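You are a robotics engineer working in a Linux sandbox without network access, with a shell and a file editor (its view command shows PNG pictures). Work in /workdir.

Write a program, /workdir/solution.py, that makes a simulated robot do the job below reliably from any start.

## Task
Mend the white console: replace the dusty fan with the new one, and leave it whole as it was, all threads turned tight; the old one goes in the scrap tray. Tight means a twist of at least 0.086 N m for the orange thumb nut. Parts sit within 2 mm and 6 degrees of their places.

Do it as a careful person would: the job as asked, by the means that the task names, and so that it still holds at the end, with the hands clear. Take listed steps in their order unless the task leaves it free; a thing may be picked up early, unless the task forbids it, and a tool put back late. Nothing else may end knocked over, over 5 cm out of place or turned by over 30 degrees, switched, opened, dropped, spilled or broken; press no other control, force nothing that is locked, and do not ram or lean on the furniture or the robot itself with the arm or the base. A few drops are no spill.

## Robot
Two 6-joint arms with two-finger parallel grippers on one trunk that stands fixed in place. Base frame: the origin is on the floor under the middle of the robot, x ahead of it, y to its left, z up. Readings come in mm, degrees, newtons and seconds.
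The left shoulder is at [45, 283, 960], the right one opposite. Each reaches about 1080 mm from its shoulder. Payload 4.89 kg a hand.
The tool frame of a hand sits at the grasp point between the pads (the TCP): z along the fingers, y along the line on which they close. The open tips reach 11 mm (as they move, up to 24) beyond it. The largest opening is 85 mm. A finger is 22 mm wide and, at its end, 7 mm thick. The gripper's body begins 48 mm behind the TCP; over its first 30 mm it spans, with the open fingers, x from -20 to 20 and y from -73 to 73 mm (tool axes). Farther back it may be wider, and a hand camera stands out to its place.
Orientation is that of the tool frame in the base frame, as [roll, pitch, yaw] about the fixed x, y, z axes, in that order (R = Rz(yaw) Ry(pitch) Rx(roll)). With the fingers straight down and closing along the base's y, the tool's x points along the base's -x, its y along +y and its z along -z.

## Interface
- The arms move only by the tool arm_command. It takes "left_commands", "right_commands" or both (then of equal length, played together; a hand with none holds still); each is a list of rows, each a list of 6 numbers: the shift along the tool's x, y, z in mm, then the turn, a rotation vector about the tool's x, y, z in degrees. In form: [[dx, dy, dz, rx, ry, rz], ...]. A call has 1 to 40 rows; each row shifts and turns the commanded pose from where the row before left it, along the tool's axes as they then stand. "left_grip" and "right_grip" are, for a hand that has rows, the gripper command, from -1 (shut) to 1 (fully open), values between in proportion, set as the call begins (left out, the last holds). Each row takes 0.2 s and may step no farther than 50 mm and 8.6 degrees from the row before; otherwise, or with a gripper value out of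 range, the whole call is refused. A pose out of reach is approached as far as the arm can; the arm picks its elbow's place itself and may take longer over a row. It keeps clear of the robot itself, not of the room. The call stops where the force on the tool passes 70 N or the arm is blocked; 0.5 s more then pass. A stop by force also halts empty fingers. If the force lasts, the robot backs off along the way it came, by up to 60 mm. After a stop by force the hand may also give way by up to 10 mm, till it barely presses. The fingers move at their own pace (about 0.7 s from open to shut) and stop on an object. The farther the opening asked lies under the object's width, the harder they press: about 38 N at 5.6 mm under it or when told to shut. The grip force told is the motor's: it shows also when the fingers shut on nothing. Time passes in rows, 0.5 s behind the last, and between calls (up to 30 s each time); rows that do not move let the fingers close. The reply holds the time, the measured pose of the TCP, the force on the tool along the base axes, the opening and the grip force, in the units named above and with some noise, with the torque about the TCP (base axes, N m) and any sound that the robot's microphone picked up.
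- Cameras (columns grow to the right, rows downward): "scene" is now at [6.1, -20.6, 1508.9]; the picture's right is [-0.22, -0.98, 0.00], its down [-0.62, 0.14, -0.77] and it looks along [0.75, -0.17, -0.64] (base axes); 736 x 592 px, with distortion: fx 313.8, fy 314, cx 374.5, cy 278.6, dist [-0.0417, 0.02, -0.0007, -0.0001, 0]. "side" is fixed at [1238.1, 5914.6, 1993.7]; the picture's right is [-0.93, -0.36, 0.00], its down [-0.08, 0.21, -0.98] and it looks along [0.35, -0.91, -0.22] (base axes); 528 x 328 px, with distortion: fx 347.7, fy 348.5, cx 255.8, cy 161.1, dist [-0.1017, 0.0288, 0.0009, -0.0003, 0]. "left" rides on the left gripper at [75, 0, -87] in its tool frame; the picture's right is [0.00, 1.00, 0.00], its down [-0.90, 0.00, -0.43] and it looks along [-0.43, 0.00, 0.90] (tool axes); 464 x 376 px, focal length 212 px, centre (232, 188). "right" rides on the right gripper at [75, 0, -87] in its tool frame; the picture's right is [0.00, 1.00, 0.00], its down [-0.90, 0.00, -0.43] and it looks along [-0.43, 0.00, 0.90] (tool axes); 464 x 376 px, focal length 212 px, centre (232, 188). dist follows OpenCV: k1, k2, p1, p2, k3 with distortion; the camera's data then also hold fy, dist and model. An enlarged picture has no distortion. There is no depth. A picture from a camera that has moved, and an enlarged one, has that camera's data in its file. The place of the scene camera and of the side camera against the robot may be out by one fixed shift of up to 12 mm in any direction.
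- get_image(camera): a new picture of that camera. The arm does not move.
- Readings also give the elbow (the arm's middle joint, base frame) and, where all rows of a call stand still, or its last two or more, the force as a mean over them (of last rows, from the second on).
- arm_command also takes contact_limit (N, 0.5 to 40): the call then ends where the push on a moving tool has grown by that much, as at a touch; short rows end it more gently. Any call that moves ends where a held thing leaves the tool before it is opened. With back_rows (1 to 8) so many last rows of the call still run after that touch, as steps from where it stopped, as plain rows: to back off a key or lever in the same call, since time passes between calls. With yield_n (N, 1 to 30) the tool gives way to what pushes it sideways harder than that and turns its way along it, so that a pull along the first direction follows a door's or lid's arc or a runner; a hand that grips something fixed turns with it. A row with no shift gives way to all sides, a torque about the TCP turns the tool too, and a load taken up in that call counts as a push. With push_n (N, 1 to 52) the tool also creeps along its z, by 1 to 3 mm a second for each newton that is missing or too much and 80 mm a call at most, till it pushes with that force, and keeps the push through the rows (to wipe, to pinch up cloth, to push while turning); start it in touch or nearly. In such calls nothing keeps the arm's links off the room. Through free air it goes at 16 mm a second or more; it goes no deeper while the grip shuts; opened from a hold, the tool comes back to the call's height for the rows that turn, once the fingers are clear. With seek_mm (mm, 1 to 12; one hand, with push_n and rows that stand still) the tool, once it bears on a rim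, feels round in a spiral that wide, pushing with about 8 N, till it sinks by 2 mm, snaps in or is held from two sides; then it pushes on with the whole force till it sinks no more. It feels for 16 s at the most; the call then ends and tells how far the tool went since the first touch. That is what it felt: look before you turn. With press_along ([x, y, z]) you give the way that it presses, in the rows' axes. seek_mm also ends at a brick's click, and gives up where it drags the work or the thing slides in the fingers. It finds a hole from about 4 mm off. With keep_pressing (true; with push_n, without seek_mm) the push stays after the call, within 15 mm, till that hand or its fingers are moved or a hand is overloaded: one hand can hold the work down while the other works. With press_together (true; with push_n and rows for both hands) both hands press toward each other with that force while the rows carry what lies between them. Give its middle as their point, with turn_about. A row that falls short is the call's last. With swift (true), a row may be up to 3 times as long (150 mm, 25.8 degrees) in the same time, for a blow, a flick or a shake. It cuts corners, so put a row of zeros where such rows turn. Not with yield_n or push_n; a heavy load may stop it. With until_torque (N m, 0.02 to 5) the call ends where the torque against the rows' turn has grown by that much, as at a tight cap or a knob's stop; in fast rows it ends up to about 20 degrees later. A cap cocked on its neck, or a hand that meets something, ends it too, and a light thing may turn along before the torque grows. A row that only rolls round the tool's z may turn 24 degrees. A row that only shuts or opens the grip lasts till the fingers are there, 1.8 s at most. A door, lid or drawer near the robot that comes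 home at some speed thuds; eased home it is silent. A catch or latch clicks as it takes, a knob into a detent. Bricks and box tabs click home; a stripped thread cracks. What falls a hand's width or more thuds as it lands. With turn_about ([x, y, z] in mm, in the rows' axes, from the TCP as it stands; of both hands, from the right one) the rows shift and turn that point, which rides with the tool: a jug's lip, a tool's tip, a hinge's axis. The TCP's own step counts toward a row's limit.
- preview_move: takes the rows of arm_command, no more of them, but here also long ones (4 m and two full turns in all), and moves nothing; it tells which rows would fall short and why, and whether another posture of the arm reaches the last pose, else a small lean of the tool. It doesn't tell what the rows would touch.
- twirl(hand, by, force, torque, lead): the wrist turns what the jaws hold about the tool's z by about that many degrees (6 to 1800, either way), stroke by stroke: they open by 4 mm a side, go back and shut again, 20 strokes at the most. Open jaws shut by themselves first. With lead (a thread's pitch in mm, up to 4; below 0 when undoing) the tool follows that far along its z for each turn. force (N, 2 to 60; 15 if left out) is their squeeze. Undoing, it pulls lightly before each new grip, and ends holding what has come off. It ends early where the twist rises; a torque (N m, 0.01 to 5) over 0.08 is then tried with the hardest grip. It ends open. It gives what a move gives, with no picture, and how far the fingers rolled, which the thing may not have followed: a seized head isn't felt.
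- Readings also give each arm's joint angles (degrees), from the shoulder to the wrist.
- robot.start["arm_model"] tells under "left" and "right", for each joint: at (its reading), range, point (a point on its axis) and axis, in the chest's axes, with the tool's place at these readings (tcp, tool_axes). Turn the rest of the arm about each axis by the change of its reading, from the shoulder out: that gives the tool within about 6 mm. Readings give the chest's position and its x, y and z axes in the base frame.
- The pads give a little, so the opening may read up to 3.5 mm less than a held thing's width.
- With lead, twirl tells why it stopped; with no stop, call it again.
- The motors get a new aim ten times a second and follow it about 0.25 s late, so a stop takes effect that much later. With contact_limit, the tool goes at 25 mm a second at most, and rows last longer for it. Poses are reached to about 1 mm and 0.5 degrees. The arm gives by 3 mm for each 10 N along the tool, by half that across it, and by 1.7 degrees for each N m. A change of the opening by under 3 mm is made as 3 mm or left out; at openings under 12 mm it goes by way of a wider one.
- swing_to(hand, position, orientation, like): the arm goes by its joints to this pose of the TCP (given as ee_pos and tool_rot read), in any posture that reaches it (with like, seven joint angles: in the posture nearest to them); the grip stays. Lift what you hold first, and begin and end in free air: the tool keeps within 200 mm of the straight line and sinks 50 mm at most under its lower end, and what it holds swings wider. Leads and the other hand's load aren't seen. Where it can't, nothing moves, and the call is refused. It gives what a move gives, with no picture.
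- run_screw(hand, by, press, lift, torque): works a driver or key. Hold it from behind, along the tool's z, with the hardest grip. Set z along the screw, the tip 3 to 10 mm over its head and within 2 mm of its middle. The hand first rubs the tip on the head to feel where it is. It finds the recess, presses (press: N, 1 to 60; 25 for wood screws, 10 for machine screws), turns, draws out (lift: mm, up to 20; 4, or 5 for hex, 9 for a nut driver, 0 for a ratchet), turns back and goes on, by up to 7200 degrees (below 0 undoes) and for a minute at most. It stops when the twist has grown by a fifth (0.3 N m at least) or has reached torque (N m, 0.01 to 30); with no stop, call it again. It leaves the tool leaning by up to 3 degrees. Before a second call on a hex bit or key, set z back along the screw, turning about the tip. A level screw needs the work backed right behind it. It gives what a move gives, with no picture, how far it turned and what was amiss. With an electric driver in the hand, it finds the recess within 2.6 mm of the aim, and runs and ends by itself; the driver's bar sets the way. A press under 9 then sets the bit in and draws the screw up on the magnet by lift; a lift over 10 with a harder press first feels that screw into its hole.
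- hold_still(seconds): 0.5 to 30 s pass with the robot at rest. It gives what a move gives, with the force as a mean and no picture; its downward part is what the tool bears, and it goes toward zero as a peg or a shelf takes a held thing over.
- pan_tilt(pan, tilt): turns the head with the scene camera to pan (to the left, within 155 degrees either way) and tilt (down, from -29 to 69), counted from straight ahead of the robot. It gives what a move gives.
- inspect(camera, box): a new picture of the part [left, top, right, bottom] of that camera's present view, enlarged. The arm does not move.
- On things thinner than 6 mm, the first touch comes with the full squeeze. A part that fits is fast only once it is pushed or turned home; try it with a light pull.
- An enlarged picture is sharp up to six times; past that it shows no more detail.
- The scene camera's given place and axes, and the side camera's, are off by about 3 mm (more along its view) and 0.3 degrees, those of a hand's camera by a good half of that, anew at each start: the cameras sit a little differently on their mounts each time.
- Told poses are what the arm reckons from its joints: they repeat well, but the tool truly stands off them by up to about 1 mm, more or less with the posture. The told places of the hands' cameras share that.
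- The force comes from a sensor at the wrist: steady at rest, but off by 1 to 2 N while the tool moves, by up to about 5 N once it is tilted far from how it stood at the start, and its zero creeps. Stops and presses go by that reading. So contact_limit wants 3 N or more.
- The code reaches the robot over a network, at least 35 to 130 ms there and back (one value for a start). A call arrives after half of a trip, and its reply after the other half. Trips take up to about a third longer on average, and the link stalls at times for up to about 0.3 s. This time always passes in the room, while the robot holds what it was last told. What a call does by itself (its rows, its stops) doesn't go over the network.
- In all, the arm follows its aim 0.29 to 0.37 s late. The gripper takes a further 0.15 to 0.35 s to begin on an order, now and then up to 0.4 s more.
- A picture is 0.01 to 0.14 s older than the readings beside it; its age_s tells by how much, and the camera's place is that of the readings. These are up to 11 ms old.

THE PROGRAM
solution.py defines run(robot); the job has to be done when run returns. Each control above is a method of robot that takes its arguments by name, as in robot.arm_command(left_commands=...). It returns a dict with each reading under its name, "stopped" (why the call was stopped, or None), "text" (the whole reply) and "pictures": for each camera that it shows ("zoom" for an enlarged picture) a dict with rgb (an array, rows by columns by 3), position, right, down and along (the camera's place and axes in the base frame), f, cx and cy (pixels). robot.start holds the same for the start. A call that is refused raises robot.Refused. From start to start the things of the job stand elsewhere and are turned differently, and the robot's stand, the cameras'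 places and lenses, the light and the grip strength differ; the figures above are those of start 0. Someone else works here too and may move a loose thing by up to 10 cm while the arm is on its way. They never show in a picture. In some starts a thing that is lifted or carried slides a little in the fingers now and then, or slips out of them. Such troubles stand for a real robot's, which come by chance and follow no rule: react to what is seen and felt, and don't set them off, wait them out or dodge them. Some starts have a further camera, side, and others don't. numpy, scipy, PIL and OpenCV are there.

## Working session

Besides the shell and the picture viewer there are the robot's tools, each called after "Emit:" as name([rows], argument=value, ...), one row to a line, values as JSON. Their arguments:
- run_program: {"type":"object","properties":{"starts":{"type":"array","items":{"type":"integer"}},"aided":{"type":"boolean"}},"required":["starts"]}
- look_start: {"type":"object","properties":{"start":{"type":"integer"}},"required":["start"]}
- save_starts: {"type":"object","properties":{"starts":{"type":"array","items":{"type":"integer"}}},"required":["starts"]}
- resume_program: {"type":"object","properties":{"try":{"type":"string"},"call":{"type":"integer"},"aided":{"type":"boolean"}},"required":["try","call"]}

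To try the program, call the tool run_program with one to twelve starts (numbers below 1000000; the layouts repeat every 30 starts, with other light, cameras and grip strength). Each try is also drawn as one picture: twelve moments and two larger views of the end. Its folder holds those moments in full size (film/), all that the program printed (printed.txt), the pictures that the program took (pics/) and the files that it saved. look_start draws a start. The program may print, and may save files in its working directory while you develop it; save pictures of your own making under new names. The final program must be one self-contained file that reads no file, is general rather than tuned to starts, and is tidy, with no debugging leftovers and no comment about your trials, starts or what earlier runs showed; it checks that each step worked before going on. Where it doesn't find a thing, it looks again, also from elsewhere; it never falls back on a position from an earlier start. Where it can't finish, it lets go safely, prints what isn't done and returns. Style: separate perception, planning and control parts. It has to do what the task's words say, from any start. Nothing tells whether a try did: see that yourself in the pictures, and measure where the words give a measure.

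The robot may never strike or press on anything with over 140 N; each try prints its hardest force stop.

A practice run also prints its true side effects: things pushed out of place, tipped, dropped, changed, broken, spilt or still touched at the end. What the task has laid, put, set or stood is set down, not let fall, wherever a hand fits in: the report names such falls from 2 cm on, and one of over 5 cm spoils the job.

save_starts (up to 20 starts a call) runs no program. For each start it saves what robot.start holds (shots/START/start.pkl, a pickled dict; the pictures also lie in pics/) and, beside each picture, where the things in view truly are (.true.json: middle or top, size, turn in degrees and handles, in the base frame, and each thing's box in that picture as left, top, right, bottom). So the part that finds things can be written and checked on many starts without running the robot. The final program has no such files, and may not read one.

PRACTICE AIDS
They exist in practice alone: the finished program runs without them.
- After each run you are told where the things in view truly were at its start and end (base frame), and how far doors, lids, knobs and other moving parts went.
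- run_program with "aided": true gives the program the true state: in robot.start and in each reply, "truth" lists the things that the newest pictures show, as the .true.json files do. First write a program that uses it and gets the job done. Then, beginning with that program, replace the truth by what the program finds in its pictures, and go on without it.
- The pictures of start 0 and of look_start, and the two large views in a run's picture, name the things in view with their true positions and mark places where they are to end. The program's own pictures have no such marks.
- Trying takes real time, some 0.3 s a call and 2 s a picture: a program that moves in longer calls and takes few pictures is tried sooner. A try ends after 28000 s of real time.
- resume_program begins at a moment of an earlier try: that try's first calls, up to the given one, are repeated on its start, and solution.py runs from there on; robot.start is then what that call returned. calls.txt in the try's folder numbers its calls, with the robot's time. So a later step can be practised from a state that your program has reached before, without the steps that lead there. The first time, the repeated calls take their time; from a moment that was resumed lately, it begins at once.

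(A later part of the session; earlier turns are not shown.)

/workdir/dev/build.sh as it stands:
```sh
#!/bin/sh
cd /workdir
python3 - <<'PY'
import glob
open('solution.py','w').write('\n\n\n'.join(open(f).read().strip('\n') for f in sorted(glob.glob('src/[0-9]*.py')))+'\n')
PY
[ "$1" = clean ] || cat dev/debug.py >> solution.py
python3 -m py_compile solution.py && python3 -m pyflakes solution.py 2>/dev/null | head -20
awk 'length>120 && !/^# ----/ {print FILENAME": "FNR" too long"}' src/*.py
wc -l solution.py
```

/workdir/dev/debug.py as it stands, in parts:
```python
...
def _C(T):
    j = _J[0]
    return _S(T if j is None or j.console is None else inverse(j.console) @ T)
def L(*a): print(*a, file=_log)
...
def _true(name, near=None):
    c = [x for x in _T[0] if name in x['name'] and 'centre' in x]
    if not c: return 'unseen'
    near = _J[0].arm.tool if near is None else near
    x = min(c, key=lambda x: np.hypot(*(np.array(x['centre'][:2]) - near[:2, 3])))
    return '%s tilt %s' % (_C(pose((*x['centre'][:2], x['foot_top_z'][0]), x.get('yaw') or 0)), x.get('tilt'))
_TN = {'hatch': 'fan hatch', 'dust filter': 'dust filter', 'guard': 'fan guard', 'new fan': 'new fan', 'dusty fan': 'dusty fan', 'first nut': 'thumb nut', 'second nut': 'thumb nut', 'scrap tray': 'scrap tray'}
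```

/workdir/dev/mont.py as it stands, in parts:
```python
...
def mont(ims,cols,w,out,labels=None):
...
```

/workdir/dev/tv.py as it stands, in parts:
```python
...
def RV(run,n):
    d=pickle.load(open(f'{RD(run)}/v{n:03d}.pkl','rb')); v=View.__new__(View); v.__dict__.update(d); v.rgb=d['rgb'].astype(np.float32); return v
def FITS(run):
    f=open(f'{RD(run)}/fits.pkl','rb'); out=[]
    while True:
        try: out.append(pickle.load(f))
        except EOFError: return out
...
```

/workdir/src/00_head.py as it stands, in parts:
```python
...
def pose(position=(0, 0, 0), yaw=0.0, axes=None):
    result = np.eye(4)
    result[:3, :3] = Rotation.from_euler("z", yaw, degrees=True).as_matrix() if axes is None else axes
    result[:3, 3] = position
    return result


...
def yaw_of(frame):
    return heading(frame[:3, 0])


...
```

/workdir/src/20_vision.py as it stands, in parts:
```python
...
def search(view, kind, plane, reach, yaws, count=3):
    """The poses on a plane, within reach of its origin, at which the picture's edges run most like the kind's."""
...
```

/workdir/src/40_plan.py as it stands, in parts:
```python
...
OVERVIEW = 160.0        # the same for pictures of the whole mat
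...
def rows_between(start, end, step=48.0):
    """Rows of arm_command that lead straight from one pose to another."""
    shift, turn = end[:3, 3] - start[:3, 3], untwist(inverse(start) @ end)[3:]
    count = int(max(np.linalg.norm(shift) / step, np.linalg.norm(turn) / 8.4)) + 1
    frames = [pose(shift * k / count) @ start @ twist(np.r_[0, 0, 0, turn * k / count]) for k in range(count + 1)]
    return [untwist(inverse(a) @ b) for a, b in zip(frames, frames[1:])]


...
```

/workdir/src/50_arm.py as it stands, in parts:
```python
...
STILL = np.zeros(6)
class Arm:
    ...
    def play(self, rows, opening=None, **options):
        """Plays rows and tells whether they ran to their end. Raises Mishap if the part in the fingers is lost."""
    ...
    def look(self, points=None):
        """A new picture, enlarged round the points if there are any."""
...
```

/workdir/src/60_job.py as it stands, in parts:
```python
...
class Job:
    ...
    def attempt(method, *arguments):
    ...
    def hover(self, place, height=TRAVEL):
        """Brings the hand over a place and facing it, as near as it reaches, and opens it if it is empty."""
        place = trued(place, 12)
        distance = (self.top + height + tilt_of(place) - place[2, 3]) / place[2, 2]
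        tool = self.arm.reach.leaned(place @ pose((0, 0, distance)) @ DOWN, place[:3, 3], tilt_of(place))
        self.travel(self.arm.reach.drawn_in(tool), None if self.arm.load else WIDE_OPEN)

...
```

```bash
cd /workdir && for f in runs/0[2-4]*/log.txt; do grep -n "slipped" $f | grep -v '!! \(take\|put_in\|take_out\|lay_aside\|scrap\|set_down\|lower_over\)' >/dev/null; n=$(grep -c "slipped" $f); if [ $n -gt 0 ]; then python3 - $f <<'PY'
import sys,re
f=sys.argv[1]; L=open(f).read().split('\n')
done=-10
for i,l in enumerate(L):
    m=re.search(r'the (.*) slipped out',l)
    if m and i>done+6:
        done=i; name={'hatch':'fan hatch','dust filter':'dust filter','guard':'fan guard','new fan':'new fan','dusty fan':'dusty fan'}.get(m.group(1),'thumb nut')
        ts=[x for x in L[max(0,i-8):i+40] if 'TRUE' in x and name in x]
        print(f[5:-8], m.group(1), '|', ' || '.join(re.sub(r'.*?\[','[',x,1)[:60].replace(' {}','') for x in ts[1:4]))
PY
fi; done 2>&1 | cut -c1-260
```

```text
<stdin>:9: DeprecationWarning: 'count' is passed as positional argument
020_start0 dust filter | [-0.15 -0.37 17.49] y-0.00 t0.21 tilt 0 || [-175.06    1.74  -53.88] y-21.00 t0.21 tilt 26 || [-182.89   -7.46  -66.84] y-30.00 t0.21 tilt 29
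<stdin>:9: DeprecationWarning: 'count' is passed as positional argument
020_start1 guard | [-237.4   -71.29   22.27] y-1.06 t0.11 tilt 0 || [-124.21  -20.54    0.21] y43.94 t0.11 tilt 0 || [-124.2   -20.54   -0.79] y43.94 t0.11 tilt 1
020_start1 dust filter | [-419.76   16.11   18.06] y0.04 t0.13 tilt 0 || [-218.16    6.87  -67.77] y1.04 t0.13 tilt 13 || [-218.17    8.28  -67.77] y2.04 t0.13 tilt 13
<stdin>:9: DeprecationWarning: 'count' is passed as positional argument
020_start10 dust filter | [252.52 -31.9  -67.05] y-0.82 t0.09 tilt 0 || [252.52 -31.9  -63.05] y-0.82 t0.09 tilt 0 || [253.11 -31.25  17.95] y-0.82 t0.09 tilt 0
020_start10 hatch | [-437.41   -9.72  -77.82] y0.18 t0.07 tilt 0 || [-437.41   -9.72  -77.82] y0.18 t0.07 tilt 0 || [-436.78  -10.51   13.18] y0.18 t0.07 tilt 0
<stdin>:9: DeprecationWarning: 'count' is passed as positional argument
020_start7 dust filter | [ -1.25   0.41 -17.46] y0.11 t0.14 tilt 0 || [ -1.95  -0.29 -17.46] y0.11 t0.14 tilt 0 || [ -1.25  -1.   -17.46] y0.11 t0.14 tilt 0
<stdin>:9: DeprecationWarning: 'count' is passed as positional argument
032_start11 new fan | [-191.91  -85.38  -63.91] y31.88 t0.03 tilt 0 || [-191.21  -88.91  -67.91] y27.88 t0.03 tilt 0 || [-191.21  -87.5   -67.91] y27.88 t0.03 tilt 0
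<stdin>:9: DeprecationWarning: 'count' is passed as positional argument
032_start7 dust filter | [-418.62   15.79   19.17] y0.12 t0.12 tilt 0 || [-62.97   8.73   0.52] y0.12 t0.12 tilt 0 || [-63.68   9.43   0.52] y-0.88 t0.12 tilt 0
<stdin>:9: DeprecationWarning: 'count' is passed as positional argument
032_start8 guard | [  5.4   -3.88 -27.  ] y11.14 t0.06 tilt 1 || [  5.4   -3.88 -27.  ] y11.14 t0.06 tilt 0 || [  5.4   -3.88 -22.  ] y11.14 t0.06 tilt 0
<stdin>:9: DeprecationWarning: 'count' is passed as positional argument
036_start16 guard | [216.51 -93.14 -66.82] y0.06 t0.08 tilt 0 || [215.81 -92.43 -66.82] y0.06 t0.08 tilt 0 || [215.8  -92.43 -63.82] y0.06 t0.08 tilt 0
036_start16 guard | [215.89 -75.4   23.14] y0.04 t0.07 tilt 0 || [ 99.22 -43.68   0.99] y-4.96 t0.07 tilt 0 || [ 99.92 -42.97   0.99] y-4.96 t0.07 tilt 0
<stdin>:9: DeprecationWarning: 'count' is passed as positional argument
036_start19 first nut | [-102.04  -42.12  -10.82] y-11.05 t0.11 tilt 4 || [-102.04  -42.12  -10.82] y-12.05 t0.11 tilt 4
036_start19 first nut | [-239.24  -60.38  -10.09] y-29.05 t0.11 tilt 8
<stdin>:9: DeprecationWarning: 'count' is passed as positional argument
036_start20 guard | [ 0.45 -0.62 21.27] y-0.07 t0.27 tilt 0 || [-383.74   29.68  -79.36] y-0.07 t0.27 tilt 0 || [-383.76   29.67  -76.36] y-0.07 t0.27 tilt 0
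<stdin>:9: DeprecationWarning: 'count' is passed as positional argument
036_start4 new fan | [  0.38  -0.17 -41.97] y90.11 t0.06 tilt 0 || [ -0.33   0.54 -41.96] y90.11 t0.06 tilt 0 || [ -0.3    0.52 -12.96] y90.11 t0.06 tilt 0
<stdin>:9: DeprecationWarning: 'count' is passed as positional argument
037_start24 first nut | [-24.38 -25.23  24.91] y-170.99 t0.03 tilt 0 || [-24.38 -25.23  24.91] y-45.99 t0.03 tilt 0 || [-247.8   -11.16  -68.16] y-79.99 t0.03 tilt 0
037_start24 hatch | [255.   -33.47  14.07] y0.13 t0.04 tilt 0 || [20.9  -6.42 -0.03] y0.13 t0.04 tilt 0 || [21.6  -5.72 -0.03] y0.13 t0.04 tilt 0
<stdin>:9: DeprecationWarning: 'count' is passed as positional argument
037_start29 new fan | [  0.31   0.6  -41.78] y-179.79 t0.04 tilt 0 || [  0.29   2.03 -13.79] y-179.79 t0.04 tilt 0 || [  0.31  -0.82 -41.78] y-179.79 t0.04 tilt 0
<stdin>:9: DeprecationWarning: 'count' is passed as positional argument
038_start42 guard | [ 0.98 -0.54 -9.62] y0.95 t0.12 tilt 3 || [  0.25   0.18 -21.62] y0.95 t0.12 tilt 3 || [  0.27   0.18 -13.62] y-0.05 t0.12 tilt 0
<stdin>:9: DeprecationWarning: 'count' is passed as positional argument
038_start47 hatch | [-438.88  -45.15  -77.49] y0.23 t0.13 tilt 0 || [-438.17  -45.85  -77.49] y-0.77 t0.13 tilt 0 || [-438.88  -46.6   -60.49] y-0.77 t0.13 tilt 0
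<stdin>:9: DeprecationWarning: 'count' is passed as positional argument
039_start30 hatch | [257.26 -35.32 -67.74] y0.03 t0.11 tilt 0 || [257.22 -35.31 -51.74] y0.03 t0.11 tilt 0 || [256.38 -35.99  18.26] y0.03 t0.11 tilt 0
039_start30 hatch | [256.23 -36.92 -51.79] y0.13 t0.11 tilt 0 || [254.14 -39.05 -67.79] y-0.87 t0.11 tilt 0 || [253.43 -38.35 -67.79] y-0.87 t0.11 tilt 0
<stdin>:9: DeprecationWarning: 'count' is passed as positional argument
039_start36 dust filter | [260.05 -31.59 -68.67] y0.11 t0.13 tilt 0 || [259.34 -30.89 -68.67] y0.11 t0.13 tilt 0 || [259.37 -30.89 -52.67] y0.11 t0.13 tilt 0
<stdin>:9: DeprecationWarning: 'count' is passed as positional argument
039_start44 new fan | [  0.16   0.16 -15.05] y-0.01 t0.49 tilt 0 || [ -0.59  -0.78 -43.04] y-0.01 t0.49 tilt 0 || [ -0.59  -0.78 -43.04] y-0.01 t0.49 tilt 0
<stdin>:9: DeprecationWarning: 'count' is passed as positional argument
039_start49 dust filter | [ 0.01  0.68 19.34] y-0.01 t0.08 tilt 0 || [-153.34  -24.1   -56.83] y6.99 t0.08 tilt 36 || [-153.36  -24.09  -40.83] y6.99 t0.08 tilt 36
<stdin>:9: DeprecationWarning: 'count' is passed as positional argument
039_start52 guard | [ -7.08   9.81 -13.29] y-19.24 t0.16 tilt 0 || [-7.03  9.89 21.71] y-19.24 t0.16 tilt 0 || [228.3   87.91  21.17] y-0.24 t0.16 tilt 0
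039_start52 guard | [227.17  88.7  -68.83] y-0.24 t0.16 tilt 0 || [227.19  88.73 -55.83] y-0.24 t0.16 tilt 0 || [227.31  88.91  21.17] y-0.24 t0.16 tilt 0
<stdin>:9: DeprecationWarning: 'count' is passed as positional argument
041_start59 hatch | [253.71 -37.86 -67.82] y-0.98 t0.05 tilt 0 || [254.42 -38.56 -67.82] y-0.98 t0.05 tilt 0 || [253.71 -37.87 -51.82] y-0.98 t0.05 tilt 0
<stdin>:9: DeprecationWarning: 'count' is passed as positional argument
042_start66 guard | [-287.41  -16.66  -68.26] y0.09 t0.02 tilt 0 || [-288.11  -15.96  -68.26] y0.09 t0.02 tilt 0 || [-288.12  -15.96  -54.26] y0.09 t0.02 tilt 0
<stdin>:9: DeprecationWarning: 'count' is passed as positional argument
042_start71 dust filter | [ 0.24  0.33 19.49] y-0.10 t0.14 tilt 0 || [-175.99  -12.62  -67.28] y19.90 t0.14 tilt 32 || [-175.96  -12.65  -52.28] y19.90 t0.14 tilt 32
<stdin>:9: DeprecationWarning: 'count' is passed as positional argument
042_start73 guard | [ 0.11  0.52 22.31] y-0.12 t0.17 tilt 0 || [-316.16   11.65  -66.98] y1.88 t0.17 tilt 180
<stdin>:9: DeprecationWarning: 'count' is passed as positional argument
042_start74 guard | [225.28  86.78  22.86] y-0.19 t0.07 tilt 0 || [172.76  64.32 -68.07] y-21.19 t0.07 tilt 180
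<stdin>:9: DeprecationWarning: 'count' is passed as positional argument
045_start73 guard | [-405.08   33.34   27.01] y-0.11 t0.13 tilt 180 || [-417.96   47.32  -80.99] y161.89 t0.13 tilt 159 || [-417.95   48.74  -77.  ] y148.89 t0.13 tilt 180
045_start73 guard | [-164.28  -52.85  -67.24] y12.89 t0.13 tilt 176 || [-164.27  -52.85  -65.24] y12.89 t0.13 tilt 180 || [-164.27  -52.85  -66.24] y11.89 t0.13 tilt 177
045_start73 guard | [-404.57   16.89  -76.96] y-19.11 t0.13 tilt 0
<stdin>:9: DeprecationWarning: 'count' is passed as positional argument
047_start55 guard | [412.95 -76.71  22.76] y-165.13 t0.08 tilt 0 || [172.55 -32.42 -69.06] y-156.13 t0.08 tilt 179
<stdin>:9: DeprecationWarning: 'count' is passed as positional argument
049_start78 hatch | [-0.04 -0.31 -4.96] y-0.16 t0.05 tilt 0 || [-0.05 -0.29 11.04] y-0.16 t0.05 tilt 0 || [-0.05 -0.28 21.04] y-0.16 t0.05 tilt 0
<stdin>:9: DeprecationWarning: 'count' is passed as positional argument
049_start80 hatch | [ 1.09 -0.24 18.54] y0.12 t0.06 tilt 0 || [ 94.45 -14.2   -0.5 ] y1.12 t0.06 tilt 0 || [ 94.46 -14.19  15.5 ] y1.12 t0.06 tilt 0
049_start80 first nut | [-310.82  -48.52   23.75] y-51.90 t0.06 tilt 0 || [-281.14  -45.73  -68.25] y-88.90 t0.06 tilt 0
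<stdin>:9: DeprecationWarning: 'count' is passed as positional argument
049_start83 guard | [ 0.32 -0.62 23.32] y-0.17 t0.08 tilt 0 || [-431.61   -5.81  -78.22] y122.83 t0.08 tilt 5 || [-432.32   -5.1   -78.22] y122.83 t0.08 tilt 5
<stdin>:9: DeprecationWarning: 'count' is passed as positional argument
049_start86 guard | [  1.45 -26.93 -27.59] y-4.96 t0.06 tilt 11 || [  0.75 -26.23 -27.59] y-4.96 t0.06 tilt 11 || [  0.73 -26.22 -13.59] y-4.96 t0.06 tilt 11
<stdin>:9: DeprecationWarning: 'count' is passed as positional argument
049_start89 guard | [-399.28   20.33  -77.43] y-1.01 t0.04 tilt 0 || [-399.29   20.34  -63.43] y-1.01 t0.04 tilt 0 || [-399.32   20.4    22.57] y-1.01 t0.04 tilt 0
```

```bash
cd /workdir && cp -r src dev/src_bak_c && dev/build.sh clean && python3 - <<'PY'
import ast,re,collections
src=open('solution.py').read(); t=ast.parse(src)
defs=[]
for n in ast.walk(t):
    if isinstance(n,(ast.FunctionDef,ast.ClassDef)): defs.append(n.name)
    if isinstance(n,ast.Assign):
        for x in n.targets:
            for y in ast.walk(x):
                if isinstance(y,ast.Name) and y.id.isupper(): defs.append(y.id)
                if isinstance(y,ast.Attribute): defs.append(y.attr)
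words=collections.Counter(re.findall(r'[A-Za-z_]\w*',src))
print([d for d in set(defs) if words[d]<=1])
print(sorted(d for d in set(defs) if words[d]==2))
PY
grep -n -i "trial\|start \|earlier\|debug\|truth\|TODO\|print(" solution.py; cat dev/ex/flip_base.py; ls dev dev/ex
```

```text
1670 solution.py
['STUD_TOP']
['ATTEMPTS', 'BACK', 'CONSOLE_BODY', 'FAN_SHAPE', 'FILTER_SHAPE', 'FRONT', 'GUARD_SEAT', 'GUARD_SHAPE', 'Ground', 'HANDOVER', 'HANDOVER_TILT', 'HATCH', 'HATCH_SEAT', 'HATCH_VENTS', 'HELD', 'Job', 'LINKS', 'MESH_PITCH', 'NUT_SEAT', 'NUT_SHAPE', 'THREAD_PITCH', 'TRAY_SHAPE', 'TiltedSearch', 'UPRIGHT', 'UPTURNED_FAN', 'UPTURNED_FAN_SHAPE', 'UPTURNED_GUARD', 'UPTURNED_GUARD_SHAPE', 'WELL_EDGES', 'assign_studs', 'box_round', 'calibrate', 'close_on', 'comes_along', 'console_guesses', 'console_pattern', 'eased', 'examine', 'find_console', 'grasp_in_reach', 'is_brown', 'is_red', 'let_go', 'locate_held', 'locate_in_both', 'locate_tilted', 'lower_over_seat', 'measure_console', 'parking_plan', 'parking_spot', 'pick_up', 'pinch', 'pixels_apart', 'pose_in_tray', 'poses_near', 'present', 'push_in', 'ray_hits_boxes', 'screw_on', 'sides_of', 'squared', 'strayed', 'take_back', 'take_out', 'tighten', 'turn_over', 'unscrew', 'untangle', 'white_balance', 'withdraw']
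107:    """A straight edge. Its normal points to the right of the way from start to end."""
112:    xy = start + np.outer((np.arange(count) + 0.5) / count * length, way)
590:            for start in search(view, kind, guess, reach, np.arange(-steps, steps + 1) * step, count)]
598:            for start in TiltedSearch(view, kind, plane, reach).run(floor_at)]
939:    frames = [pose(shift * k / count) @ start @ twist(np.r_[0, 0, 0, turn * k / count]) for k in range(count + 1)]
1173:                print(f"Setback: {reason}.")
1617:            start = self.arm.wrist
1666:        print(f"Stopped: {trouble}. Not done: {'; '.join(name for name, *_ in steps)}.")
1670:        print(f"The hand is not clear: {trouble}.")

def _upturn(job, part):
    def once():
        if job.arm.load is not part: job.pick_up(part)
        kind = part.kind
        if kind not in RIGHTED:
            other = [k for k in sides_of(kind) if k is not kind][0]
            saved = dict(RIGHTED); RIGHTED.clear(); RIGHTED[kind] = other
            try: job.turn_over(part)
            finally: RIGHTED.clear(); RIGHTED.update(saved)
        job.lay_aside()
    job.attempt(once)
    L('=== upturned', part.name, _true(_TN[part.name]))
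    part.kind = RIGHTED[part.kind]; part.dropped = True
dev:
build.sh
cal.pkl
debug.py
drop.sh
ed.py
ex
fl
full
g12
g18
geo.py
grips.py
lg
lib0.py
mont.py
resume.py
scenes0.png
scenes1.png
scenes2.png
slides.py
src_bak_a
src_bak_b
src_bak_c
sum.py
t.png
t1.py
t10.py
t11.py
t2.py
t3.py
t4.py
t5.py
t6.py
t7.py
t8.py
t9.py
tv.py
tz

dev/ex:
drop.py
drop_base.py
flip.py
flip_base.py
nutgrip.py
nutseek.py
ramp.py
reach.py
seekall.py
```

```bash
cd /workdir && cat dev/ex/drop_base.py dev/ex/drop.py dev/drop.sh dev/resume.py; cat dev/tv.py; grep -n "view" runs/049_start80/log.txt | sed -n 1,200p | grep -i nut | head -20
```

```text
def _drop(job, part, u, v, moving=0):
    """let go of the part at (u, v) of the console, from the carry height"""
    arm = job.arm
    if arm.load and tilt_of(arm.held) > 8: job.attempt(job.lay_aside); print('    laid', _true(_TN[part.name]))
    job.attempt(job.take, part)
    at = job.console @ pose((u, v, 0))
    if moving:
        job.hover(at @ pose((-moving * 110, 0, 0)))
        rows = rows_between(arm.tool, pose(job.console[:3, 0] * moving * 150) @ arm.tool)
        try: arm.play(rows, opening=part.kind.grip_width + 25)
        except Mishap: pass
    else:
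        job.carry_over(at); arm.play([STILL] * 3, opening=part.kind.grip_width + 20)
    arm.load = None; part.place = arm.tool @ arm.held; part.dropped = True; part.seated = False
    arm.play([STILL] * 5, opening=85); arm.look()
    t = _t[0]; c = _calls[0]; n = _n[0]
    print('DROP', part.name, u, v, moving, '->', _true(_TN[part.name])); L('DROP', part.name, u, v, _true(_TN[part.name]))
    job.attempt(job.take, part)
    ok = part.kind is NUT or job.measure_held()
    print('    back in %.0fs, %d calls, views %d-%d' % (_t[0] - t, _calls[0] - c, n, _n[0]), ok, untwist(grasp_of(part.kind) @ arm.held), _true(_TN[part.name]))
def _drop(job, part, u, v, moving=0):
    """let go of the part at (u, v) of the console, from the carry height"""
    arm = job.arm
    if arm.load and tilt_of(arm.held) > 8: job.attempt(job.lay_aside); print('    laid', _true(_TN[part.name]))
    job.attempt(job.take, part)
    at = job.console @ pose((u, v, 0))
    if moving:
        job.hover(at @ pose((-moving * 110, 0, 0)))
        rows = rows_between(arm.tool, pose(job.console[:3, 0] * moving * 150) @ arm.tool)
        try: arm.play(rows, opening=part.kind.grip_width + 25)
        except Mishap: pass
    else:
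        job.carry_over(at); arm.play([STILL] * 3, opening=part.kind.grip_width + 20)
    arm.load = None; part.place = arm.tool @ arm.held; part.dropped = True; part.seated = False
    arm.play([STILL] * 5, opening=85); arm.look()
    t = _t[0]; c = _calls[0]; n = _n[0]
    print('DROP', part.name, u, v, moving, '->', _true(_TN[part.name])); L('DROP', part.name, u, v, _true(_TN[part.name]))
    job.attempt(job.take, part)
    ok = part.kind is NUT or job.measure_held()
    print('    back in %.0fs, %d calls, views %d-%d' % (_t[0] - t, _calls[0] - c, n, _n[0]), ok, untwist(grasp_of(part.kind) @ arm.held), _true(_TN[part.name]))
def _EXPERIMENT(job):
    print('tray', _C(job.tray.place), 'fan', _C(job.new_fan.place))
    for a in [(-200,0,0),(-100,0,1),(-95,10,0),(-112,0,0),(-145,0,0),(-215,96,0),(-215,45,0),(-75,0,0),(60,0,1),(-135,0,0),(-20,0,1),(-126,0,0),(-55,0,0)]: _drop(job, job.guard, *a)
    job.attempt(job.lay_aside)
#!/bin/sh
# drop.sh RUN STEP 'part expr' '[(u,v,moving),...]'
cd /workdir
cp dev/ex/drop_base.py dev/ex/drop.py
cat >> dev/ex/drop.py <<PY
def _EXPERIMENT(job):
    print('tray', _C(job.tray.place), 'fan', _C(job.new_fan.place))
    for a in $4: _drop(job, $3, *a)
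    job.attempt(job.lay_aside)
PY
python3 dev/resume.py $1 $2 dev/ex/drop.py
"""resume.py RUN STEP [END] [experiment file]: builds solution.py to go on from that step"""
import numpy as np, sys,glob,pickle,zlib,base64,subprocess,os
os.chdir('/workdir'); subprocess.run(['dev/build.sh'])
d=glob.glob(f'runs/{sys.argv[1]}*')[0]
s=pickle.load(open(f'{d}/state{int(sys.argv[2]):02d}.pkl','rb'))
rest=sys.argv[3:]
if rest and rest[0].isdigit(): s['end']=int(rest.pop(0))
if os.environ.get('CALL'): s['call']=int(os.environ['CALL'])
if os.environ.get('PATCH'): exec(os.environ['PATCH'])
with open('solution.py','a') as f:
    f.write('\nimport zlib as _z, base64 as _b\n_RESUME = _pk.loads(_z.decompress(_b.b64decode(%r)))\n'%base64.b64encode(zlib.compress(pickle.dumps(s))))
    if rest: f.write(open(rest[0]).read())
print('try',os.path.basename(d),'call',s['call'])
import os,sys,time,glob,pickle; sys.path.insert(0,'dev')
exec(''.join(open(f).read() for f in sorted(glob.glob('src/[0-9]*.py'))))
from geo import pk,truth; from mont import mont
np.set_printoptions(precision=2,suppress=True,linewidth=170)
def V(tag,d='g18',corr=np.eye(4)):
    p=pk(tag,d); return View(p,camera_pose(p)@corr,pose(p['tcp'],axes=p['R']),p['w'])
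def overlay(v,kind,place,k=2):
    im=cv2.resize(np.clip(255*(v.rgb[:,:,::-1]/255)**.8,0,255).astype(np.uint8),None,fx=k,fy=k,interpolation=cv2.INTER_CUBIC)
    pts,px,ac,w=match_edges(v,kind,place,0.5); pr=v.project(carry(place,pts))
    for a,b,n,ww in zip(pr,px,ac,w):
        good=ww>0 and abs((a-b)@n)<max(.7,.25*v.pixels_per_mm(place[:3,3]))
        cv2.circle(im,tuple(((a+.5)*k*16-8).astype(int)),20,(0,255,0) if good else (0,0,255),-1,cv2.LINE_AA,4)
    return im
def S(T): return '%s yaw %.2f tilt %.2f'%(T[:3,3],yaw_of(T),tilt_of(T))
def start_views(s):
    st=pickle.load(open(f'shots/{s}/start.pkl','rb')); out={}
    for n,p in st['pictures'].items():
        tool=None
        if n in('left','right'): tool=pose(st[n+'_ee_pos'],axes=Rotation.from_euler('xyz',st[n+'_tool_rot'],degrees=True).as_matrix())
        out[n]=View(p,None,tool,85)
    return st,out
def RD(run): return f'runs/{run}' if os.path.isdir(f'runs/{run}') else sorted(glob.glob(f'runs/{run}*'))[0]
def RV(run,n):
    d=pickle.load(open(f'{RD(run)}/v{n:03d}.pkl','rb')); v=View.__new__(View); v.__dict__.update(d); v.rgb=d['rgb'].astype(np.float32); return v
def FITS(run):
    f=open(f'{RD(run)}/fits.pkl','rb'); out=[]
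    while True:
        try: out.append(pickle.load(f))
        except EOFError: return out
def show(run,ns,cols=3,w=620,refit=False):
    F=FITS(run); ims=[];L=[]
    for n in ns:
        v=RV(run,n); fs=[f for f in F if f[0]==n]
        if not fs: ims.append(np.clip(255*(v.rgb[:,:,::-1]/255)**.8,0,255).astype(np.uint8)); L.append(str(n)); continue
        _,name,gs,a,k,res,scr=fs[-1]; kind=globals()[name]; v.screens=scr; place=res[0][0]; q=res[0][1]
        if refit: f=locate(v,kind,gs,*a,**k)[0]; place,q=f.place,f.quality
        ims.append(overlay(v,kind,place)); L.append('%d %s %.2f'%(n,name,q))
    mont(ims,cols,w,'dev/t.png',L)
```

```bash
cd /workdir && awk '/^STEP 10 /{p=1} /^STEP 11 /{p=0} p' runs/049_start84/log.txt | grep -n "view" | head; python3 - <<'PY'
exec(open('dev/tv.py').read())
F=FITS('049_start84'); ns=[f[0] for f in F if f[1]=='NUT']; print(ns)
ims=[np.clip(255*(RV('049_start84',n).rgb[:,:,::-1]/255)**.8,0,255).astype(np.uint8) for n in ns[:6]]
mont(ims,3,600,'dev/t.png',[str(n) for n in ns[:6]])
PY
```

```text
7:  #211 view 39 zoom
9:  #213 view 40 zoom
29:  #223 view 41
98:  #264 view 42
100:  #265 view 43 zoom
[12, 14, 39, 40, 43, 44, 45, 48]
```

View /workdir/dev/t.png

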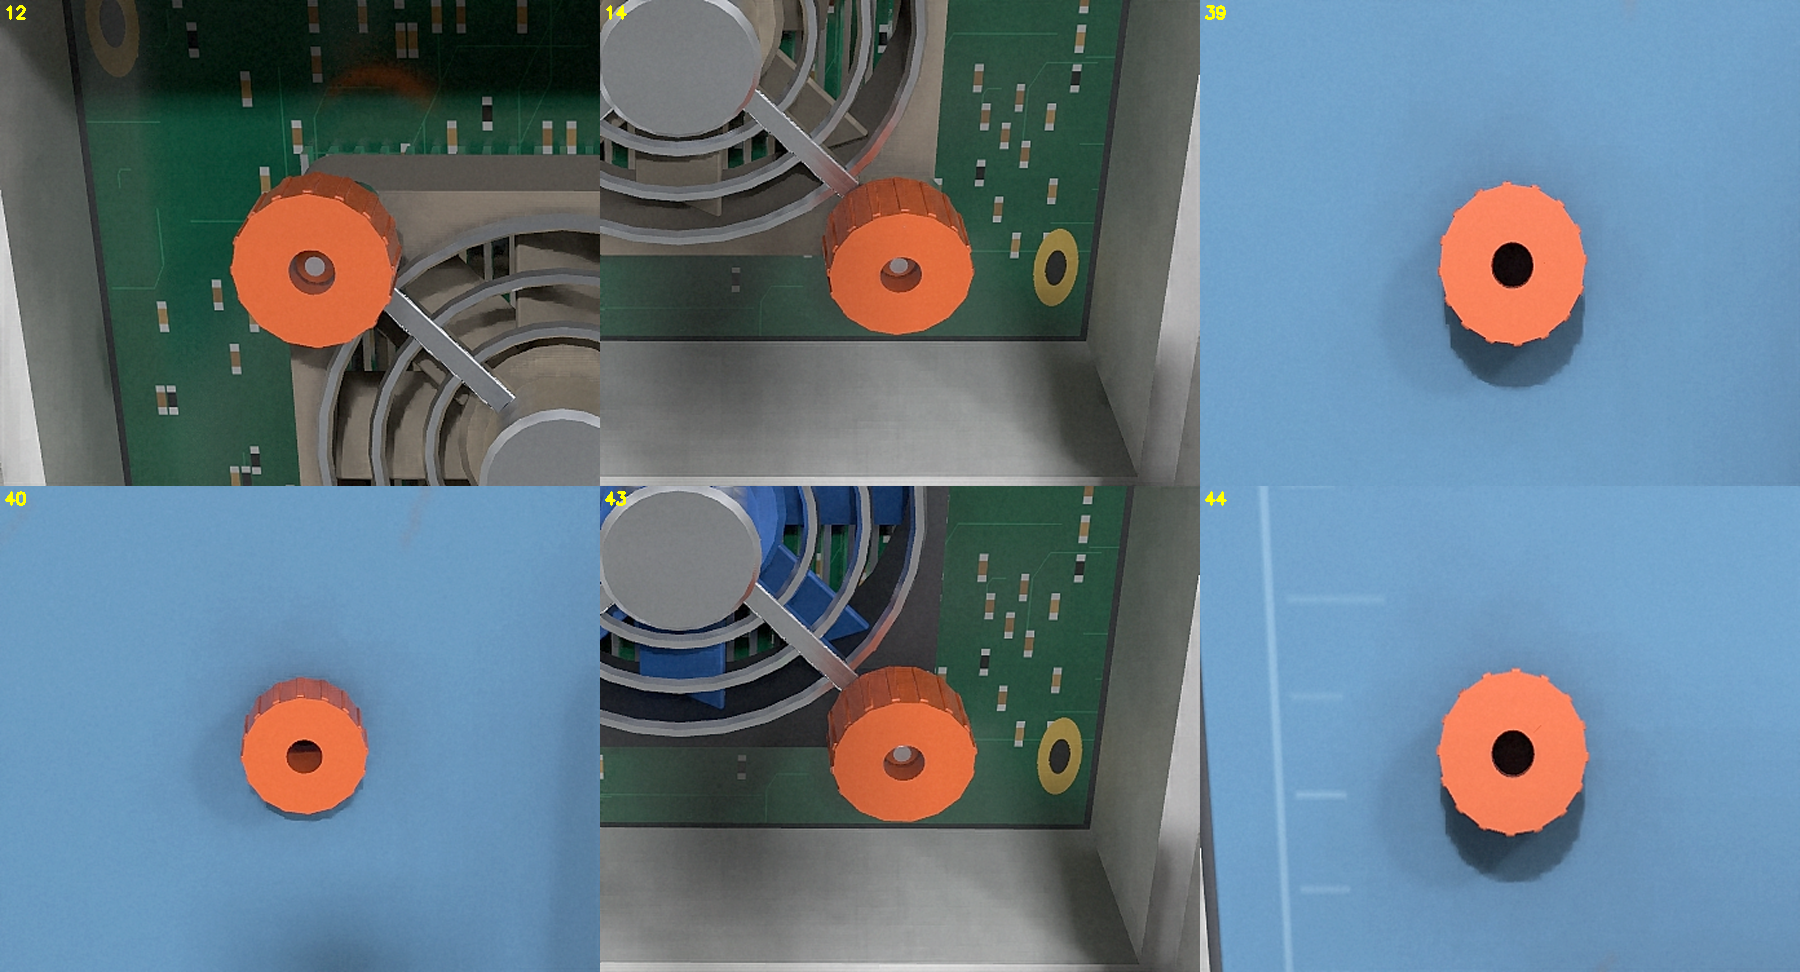

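```bash
cd /workdir && cat > dev/ex/nutdrop.py <<'PY'
def _drop(job, part, u, v, moving=0):
    arm = job.arm
    job.attempt(job.take, part)
    at = job.console @ pose((u, v, 0))
    job.hover(at @ pose((-moving * 110, 0, 0)))
    rows = rows_between(arm.tool, pose(job.console[:3, 0] * moving * 170) @ arm.tool) if moving else [STILL] * 3
    try: arm.play(rows, opening=part.kind.grip_width + 6)
    except Mishap: pass
    arm.load = None; part.place = arm.tool @ arm.held; part.dropped = True; part.seated = False
    arm.play([STILL] * 5, opening=85); job.hover(pose(part.place[:3, 3], yaw_of(job.console)), OVERVIEW); arm.look()
    t = _t[0]; c = _calls[0]; n = _n[0]
    print('DROP', part.name, u, v, moving, 'call', c, '->', _true(_TN[part.name])); L('DROP', part.name, u, v, _true(_TN[part.name]))
    job.attempt(job.take, part)
    print('    back in %.0fs, %d calls, views %d-%d' % (_t[0] - t, _calls[0] - c, n, _n[0]), _true(_TN[part.name]))
def _EXPERIMENT(job):
    nut = job.nuts[0]
    print('tray', _C(job.tray.place), 'fan', _C(job.new_fan.place), [(p.name, _C(p.place)) for p in job.stack])
    for a in [(-100,0,1),(-200,0,-1),(-220,0,1),(-95,30,-1),(-200,10,-1),(-180,0,1),(-125,0,0),(-150,0,-1),(-210,0,1),(-100,-30,-1)]: _drop(job, nut, *a)
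    job.attempt(job.put_in, nut)
PY
python3 dev/resume.py 049_start84 11 dev/ex/nutdrop.py; grep -A1 "^survey" runs/049_start84/log.txt | head -3; grep "('hatch'" runs/049_start84/log.txt
```

```text
1786 solution.py
try 049_start84 call 265
survey  t27 #14
  #15 t29  n6 {'t_grip': 1.0} [-130.4    -0.17  159.71] y0.21 t0.14 j76 F [0.1, -0.1, 0.6] Tz 0.02 w 85.1 0.1 
    [('hatch', '[260. -32. -68.] y0.00 t0.00'), ('dust filter', '[-428.  -68.  -78.] y0.00 t0.00'), ('guard', '[-184.  -16.  -68.] y0.00 t0.00'), ('first nut', '[-160.  -84.  -68.] y0.00 t0.00'), ('second nut', '[-248.  -12.  -68.] y0.00 t0.00')] [-214.56   93.39  -66.38] y0.13 t0.48 [-258.96 -105.24  -68.45] y-28.09 t0.26
```

Emit:
resume_program(try="049_start84", call=265, aided=true)

```text
start 84: the program ran to its end; ended at 713 s after 108 calls; force stops 0; side effects: none; picture: runs/050_start84/film.png
truly, at the start (base frame, mm): new fan middle [489.0, 105.0, 757.0], turned 17.0 degrees; fan hatch middle [746.0, -4.0, 821.0], turned -45.0 degrees; scrap top [661.0, 216.0, 754.0], turned -45.0 degrees; yellow small plug middle [569.0, 358.0, 749.0], turned 135.0 degrees; blue flat plug middle [548.0, 391.0, 749.0], turned 135.0 degrees; scrap tray middle [661.0, 216.0, 762.0], turned -45.0 degrees; purple small plug middle [513.0, 410.0, 749.0], turned 135.0 degrees; red flat plug middle [493.0, 443.0, 749.0], turned 135.0 degrees; green small plug middle [459.0, 463.0, 749.0], turned 135.0 degrees; white console middle [746.0, -4.0, 784.0], turned -45.0 degrees; yellow lead middle [669.0, 458.0, 747.0]; blue lead middle [649.0, 492.0, 747.0]; purple lead middle [613.0, 510.0, 747.0]; lead mat middle [617.0, 514.0, 742.0], turned -45.0 degrees; red lead middle [594.0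, 544.0, 747.0]; console work board middle [767.0, 18.0, 749.0], turned -45.0 degrees
truly, at the end (base frame, mm): new fan middle [746.0, -4.0, 783.0], turned 45.0 degrees; fan guard middle [745.0, -5.0, 796.0], turned -45.0 degrees; dust filter middle [397.0, 252.0, 747.0], turned -45.0 degrees; orange thumb nut middle [633.0, 107.0, 757.0], turned 158.0 degrees; fan hatch middle [907.0, -209.0, 759.0], turned -45.0 degrees; dusty fan middle [661.0, 217.0, 761.0], turned -45.0 degrees; scrap top [661.0, 216.0, 754.0], turned -45.0 degrees; white console middle [745.0, -4.0, 784.0], turned -45.0 degrees; scrap tray middle [661.0, 216.0, 762.0], turned -45.0 degrees; console work board middle [767.0, 18.0, 749.0], turned -45.0 degrees; yellow small plug middle [569.0, 358.0, 749.0], turned 135.0 degrees; blue flat plug middle [548.0, 391.0, 749.0], turned 135.0 degrees; purple small plug middle [513.0, 410.0, 749.0], turned 135.0 degrees; console leaflet middle [939.0, 357.0, 873.0], turned -40.0 degrees; green lead middle [559.0, 563.0, 747.0]; green small plug middle [459.0, 463.0, 749.0], turned 135.0 degrees
tray [-215.35   94.98  -68.87] y0.01 t0.11 fan [ -0.07   1.2  -41.57] y-0.06 t0.09 [('hatch', '[259.86 -30.52 -68.09] y-0.02 t0.11'), ('dust filter', '[-427.57  -66.6   -77.52] y0.00 t0.11'), ('first nut', '[-160.34  -83.14  -68.59] y0.13 t0.11'), ('second nut', '[ 24.85  24.94 -25.  ] y-1.88 t0.01'), ('guard', '[ -0.06   1.   -26.99] y0.12 t0.16')]
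DROP first nut -100 0 1 call 281 -> [ 25.62  23.94 -24.69] y-125.87 t0.11 tilt 0
Stopped: the first nut is not to be seen. Not done: experiment.
time 713.1 calls 373 views 42
```

```bash
cd /workdir && grep -n "TRUE orange\|DROP\|view\|!!" runs/050_start84/log.txt | cut -c1-170 | head -60; python3 - <<'PY'
exec(open('dev/tv.py').read())
ns=list(range(3,12))
ims=[np.clip(255*(RV('050_start84',n).rgb[:,:,::-1]/255)**.8,0,255).astype(np.uint8) for n in ns]
mont(ims,3,600,'dev/t.png',[str(n) for n in ns])
PY
```

```text
7:      TRUE orange thumb nut [ 25.62  23.94 -24.69] y-125.87 t0.11 tilt 0 {}
11:      TRUE orange thumb nut [-159.42  -84.05  -67.39] y-46.87 t0.11 tilt 0 {}
12:  #267 view 1 zoom
14:  #269 view 2 zoom
23:      TRUE orange thumb nut [-160.13  -83.34  -66.39] y-46.87 t0.11 tilt 2 {}
26:      TRUE orange thumb nut [-159.41  -84.03  -55.39] y-46.87 t0.11 tilt 2 {}
28:      TRUE orange thumb nut [-159.37  -83.88   26.61] y-46.87 t0.11 tilt 2 {}
30:      TRUE orange thumb nut [-209.76   -1.26   26.49] y-46.87 t0.11 tilt 2 {}
32:      TRUE orange thumb nut [-157.49   -2.73  -70.53] y-156.87 t0.11 tilt 90 {}
36:  #281 view 3
37:DROP first nut -100 0 [ 25.62  23.94 -24.69] y-125.87 t0.11 tilt 0
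41:  #283 view 4
45:  #285 view 5 zoom
47:  #287 view 6 zoom
53:  #290 view 7 zoom
55:  #292 view 8 zoom
60:  #295 view 9
63:  #297 view 10
67:  #299 view 11 zoom
69:  #301 view 12 zoom
75:  #304 view 13 zoom
77:  #306 view 14 zoom
82:  #309 view 15
86:  #311 view 16 zoom
88:  #313 view 17 zoom
94:  #316 view 18 zoom
96:  #318 view 19 zoom
101:  #321 view 20
105:  #323 view 21 zoom
107:  #325 view 22 zoom
113:  #328 view 23 zoom
115:  #330 view 24 zoom
120:  #333 view 25
124:  #335 view 26 zoom
126:  #337 view 27 zoom
132:  #340 view 28 zoom
134:  #342 view 29 zoom
140:  #345 view 30
143:  #347 view 31
146:  #349 view 32
149:  #351 view 33
153:  #353 view 34 zoom
155:  #355 view 35 zoom
161:  #358 view 36 zoom
163:  #360 view 37 zoom
168:  #363 view 38
172:  #365 view 39 zoom
174:  #367 view 40 zoom
180:  #370 view 41 zoom
182:  #372 view 42 zoom
185:!! find Unfinished the first nut is not to be seen
186:!! take Unfinished the first nut is not to be seen
```

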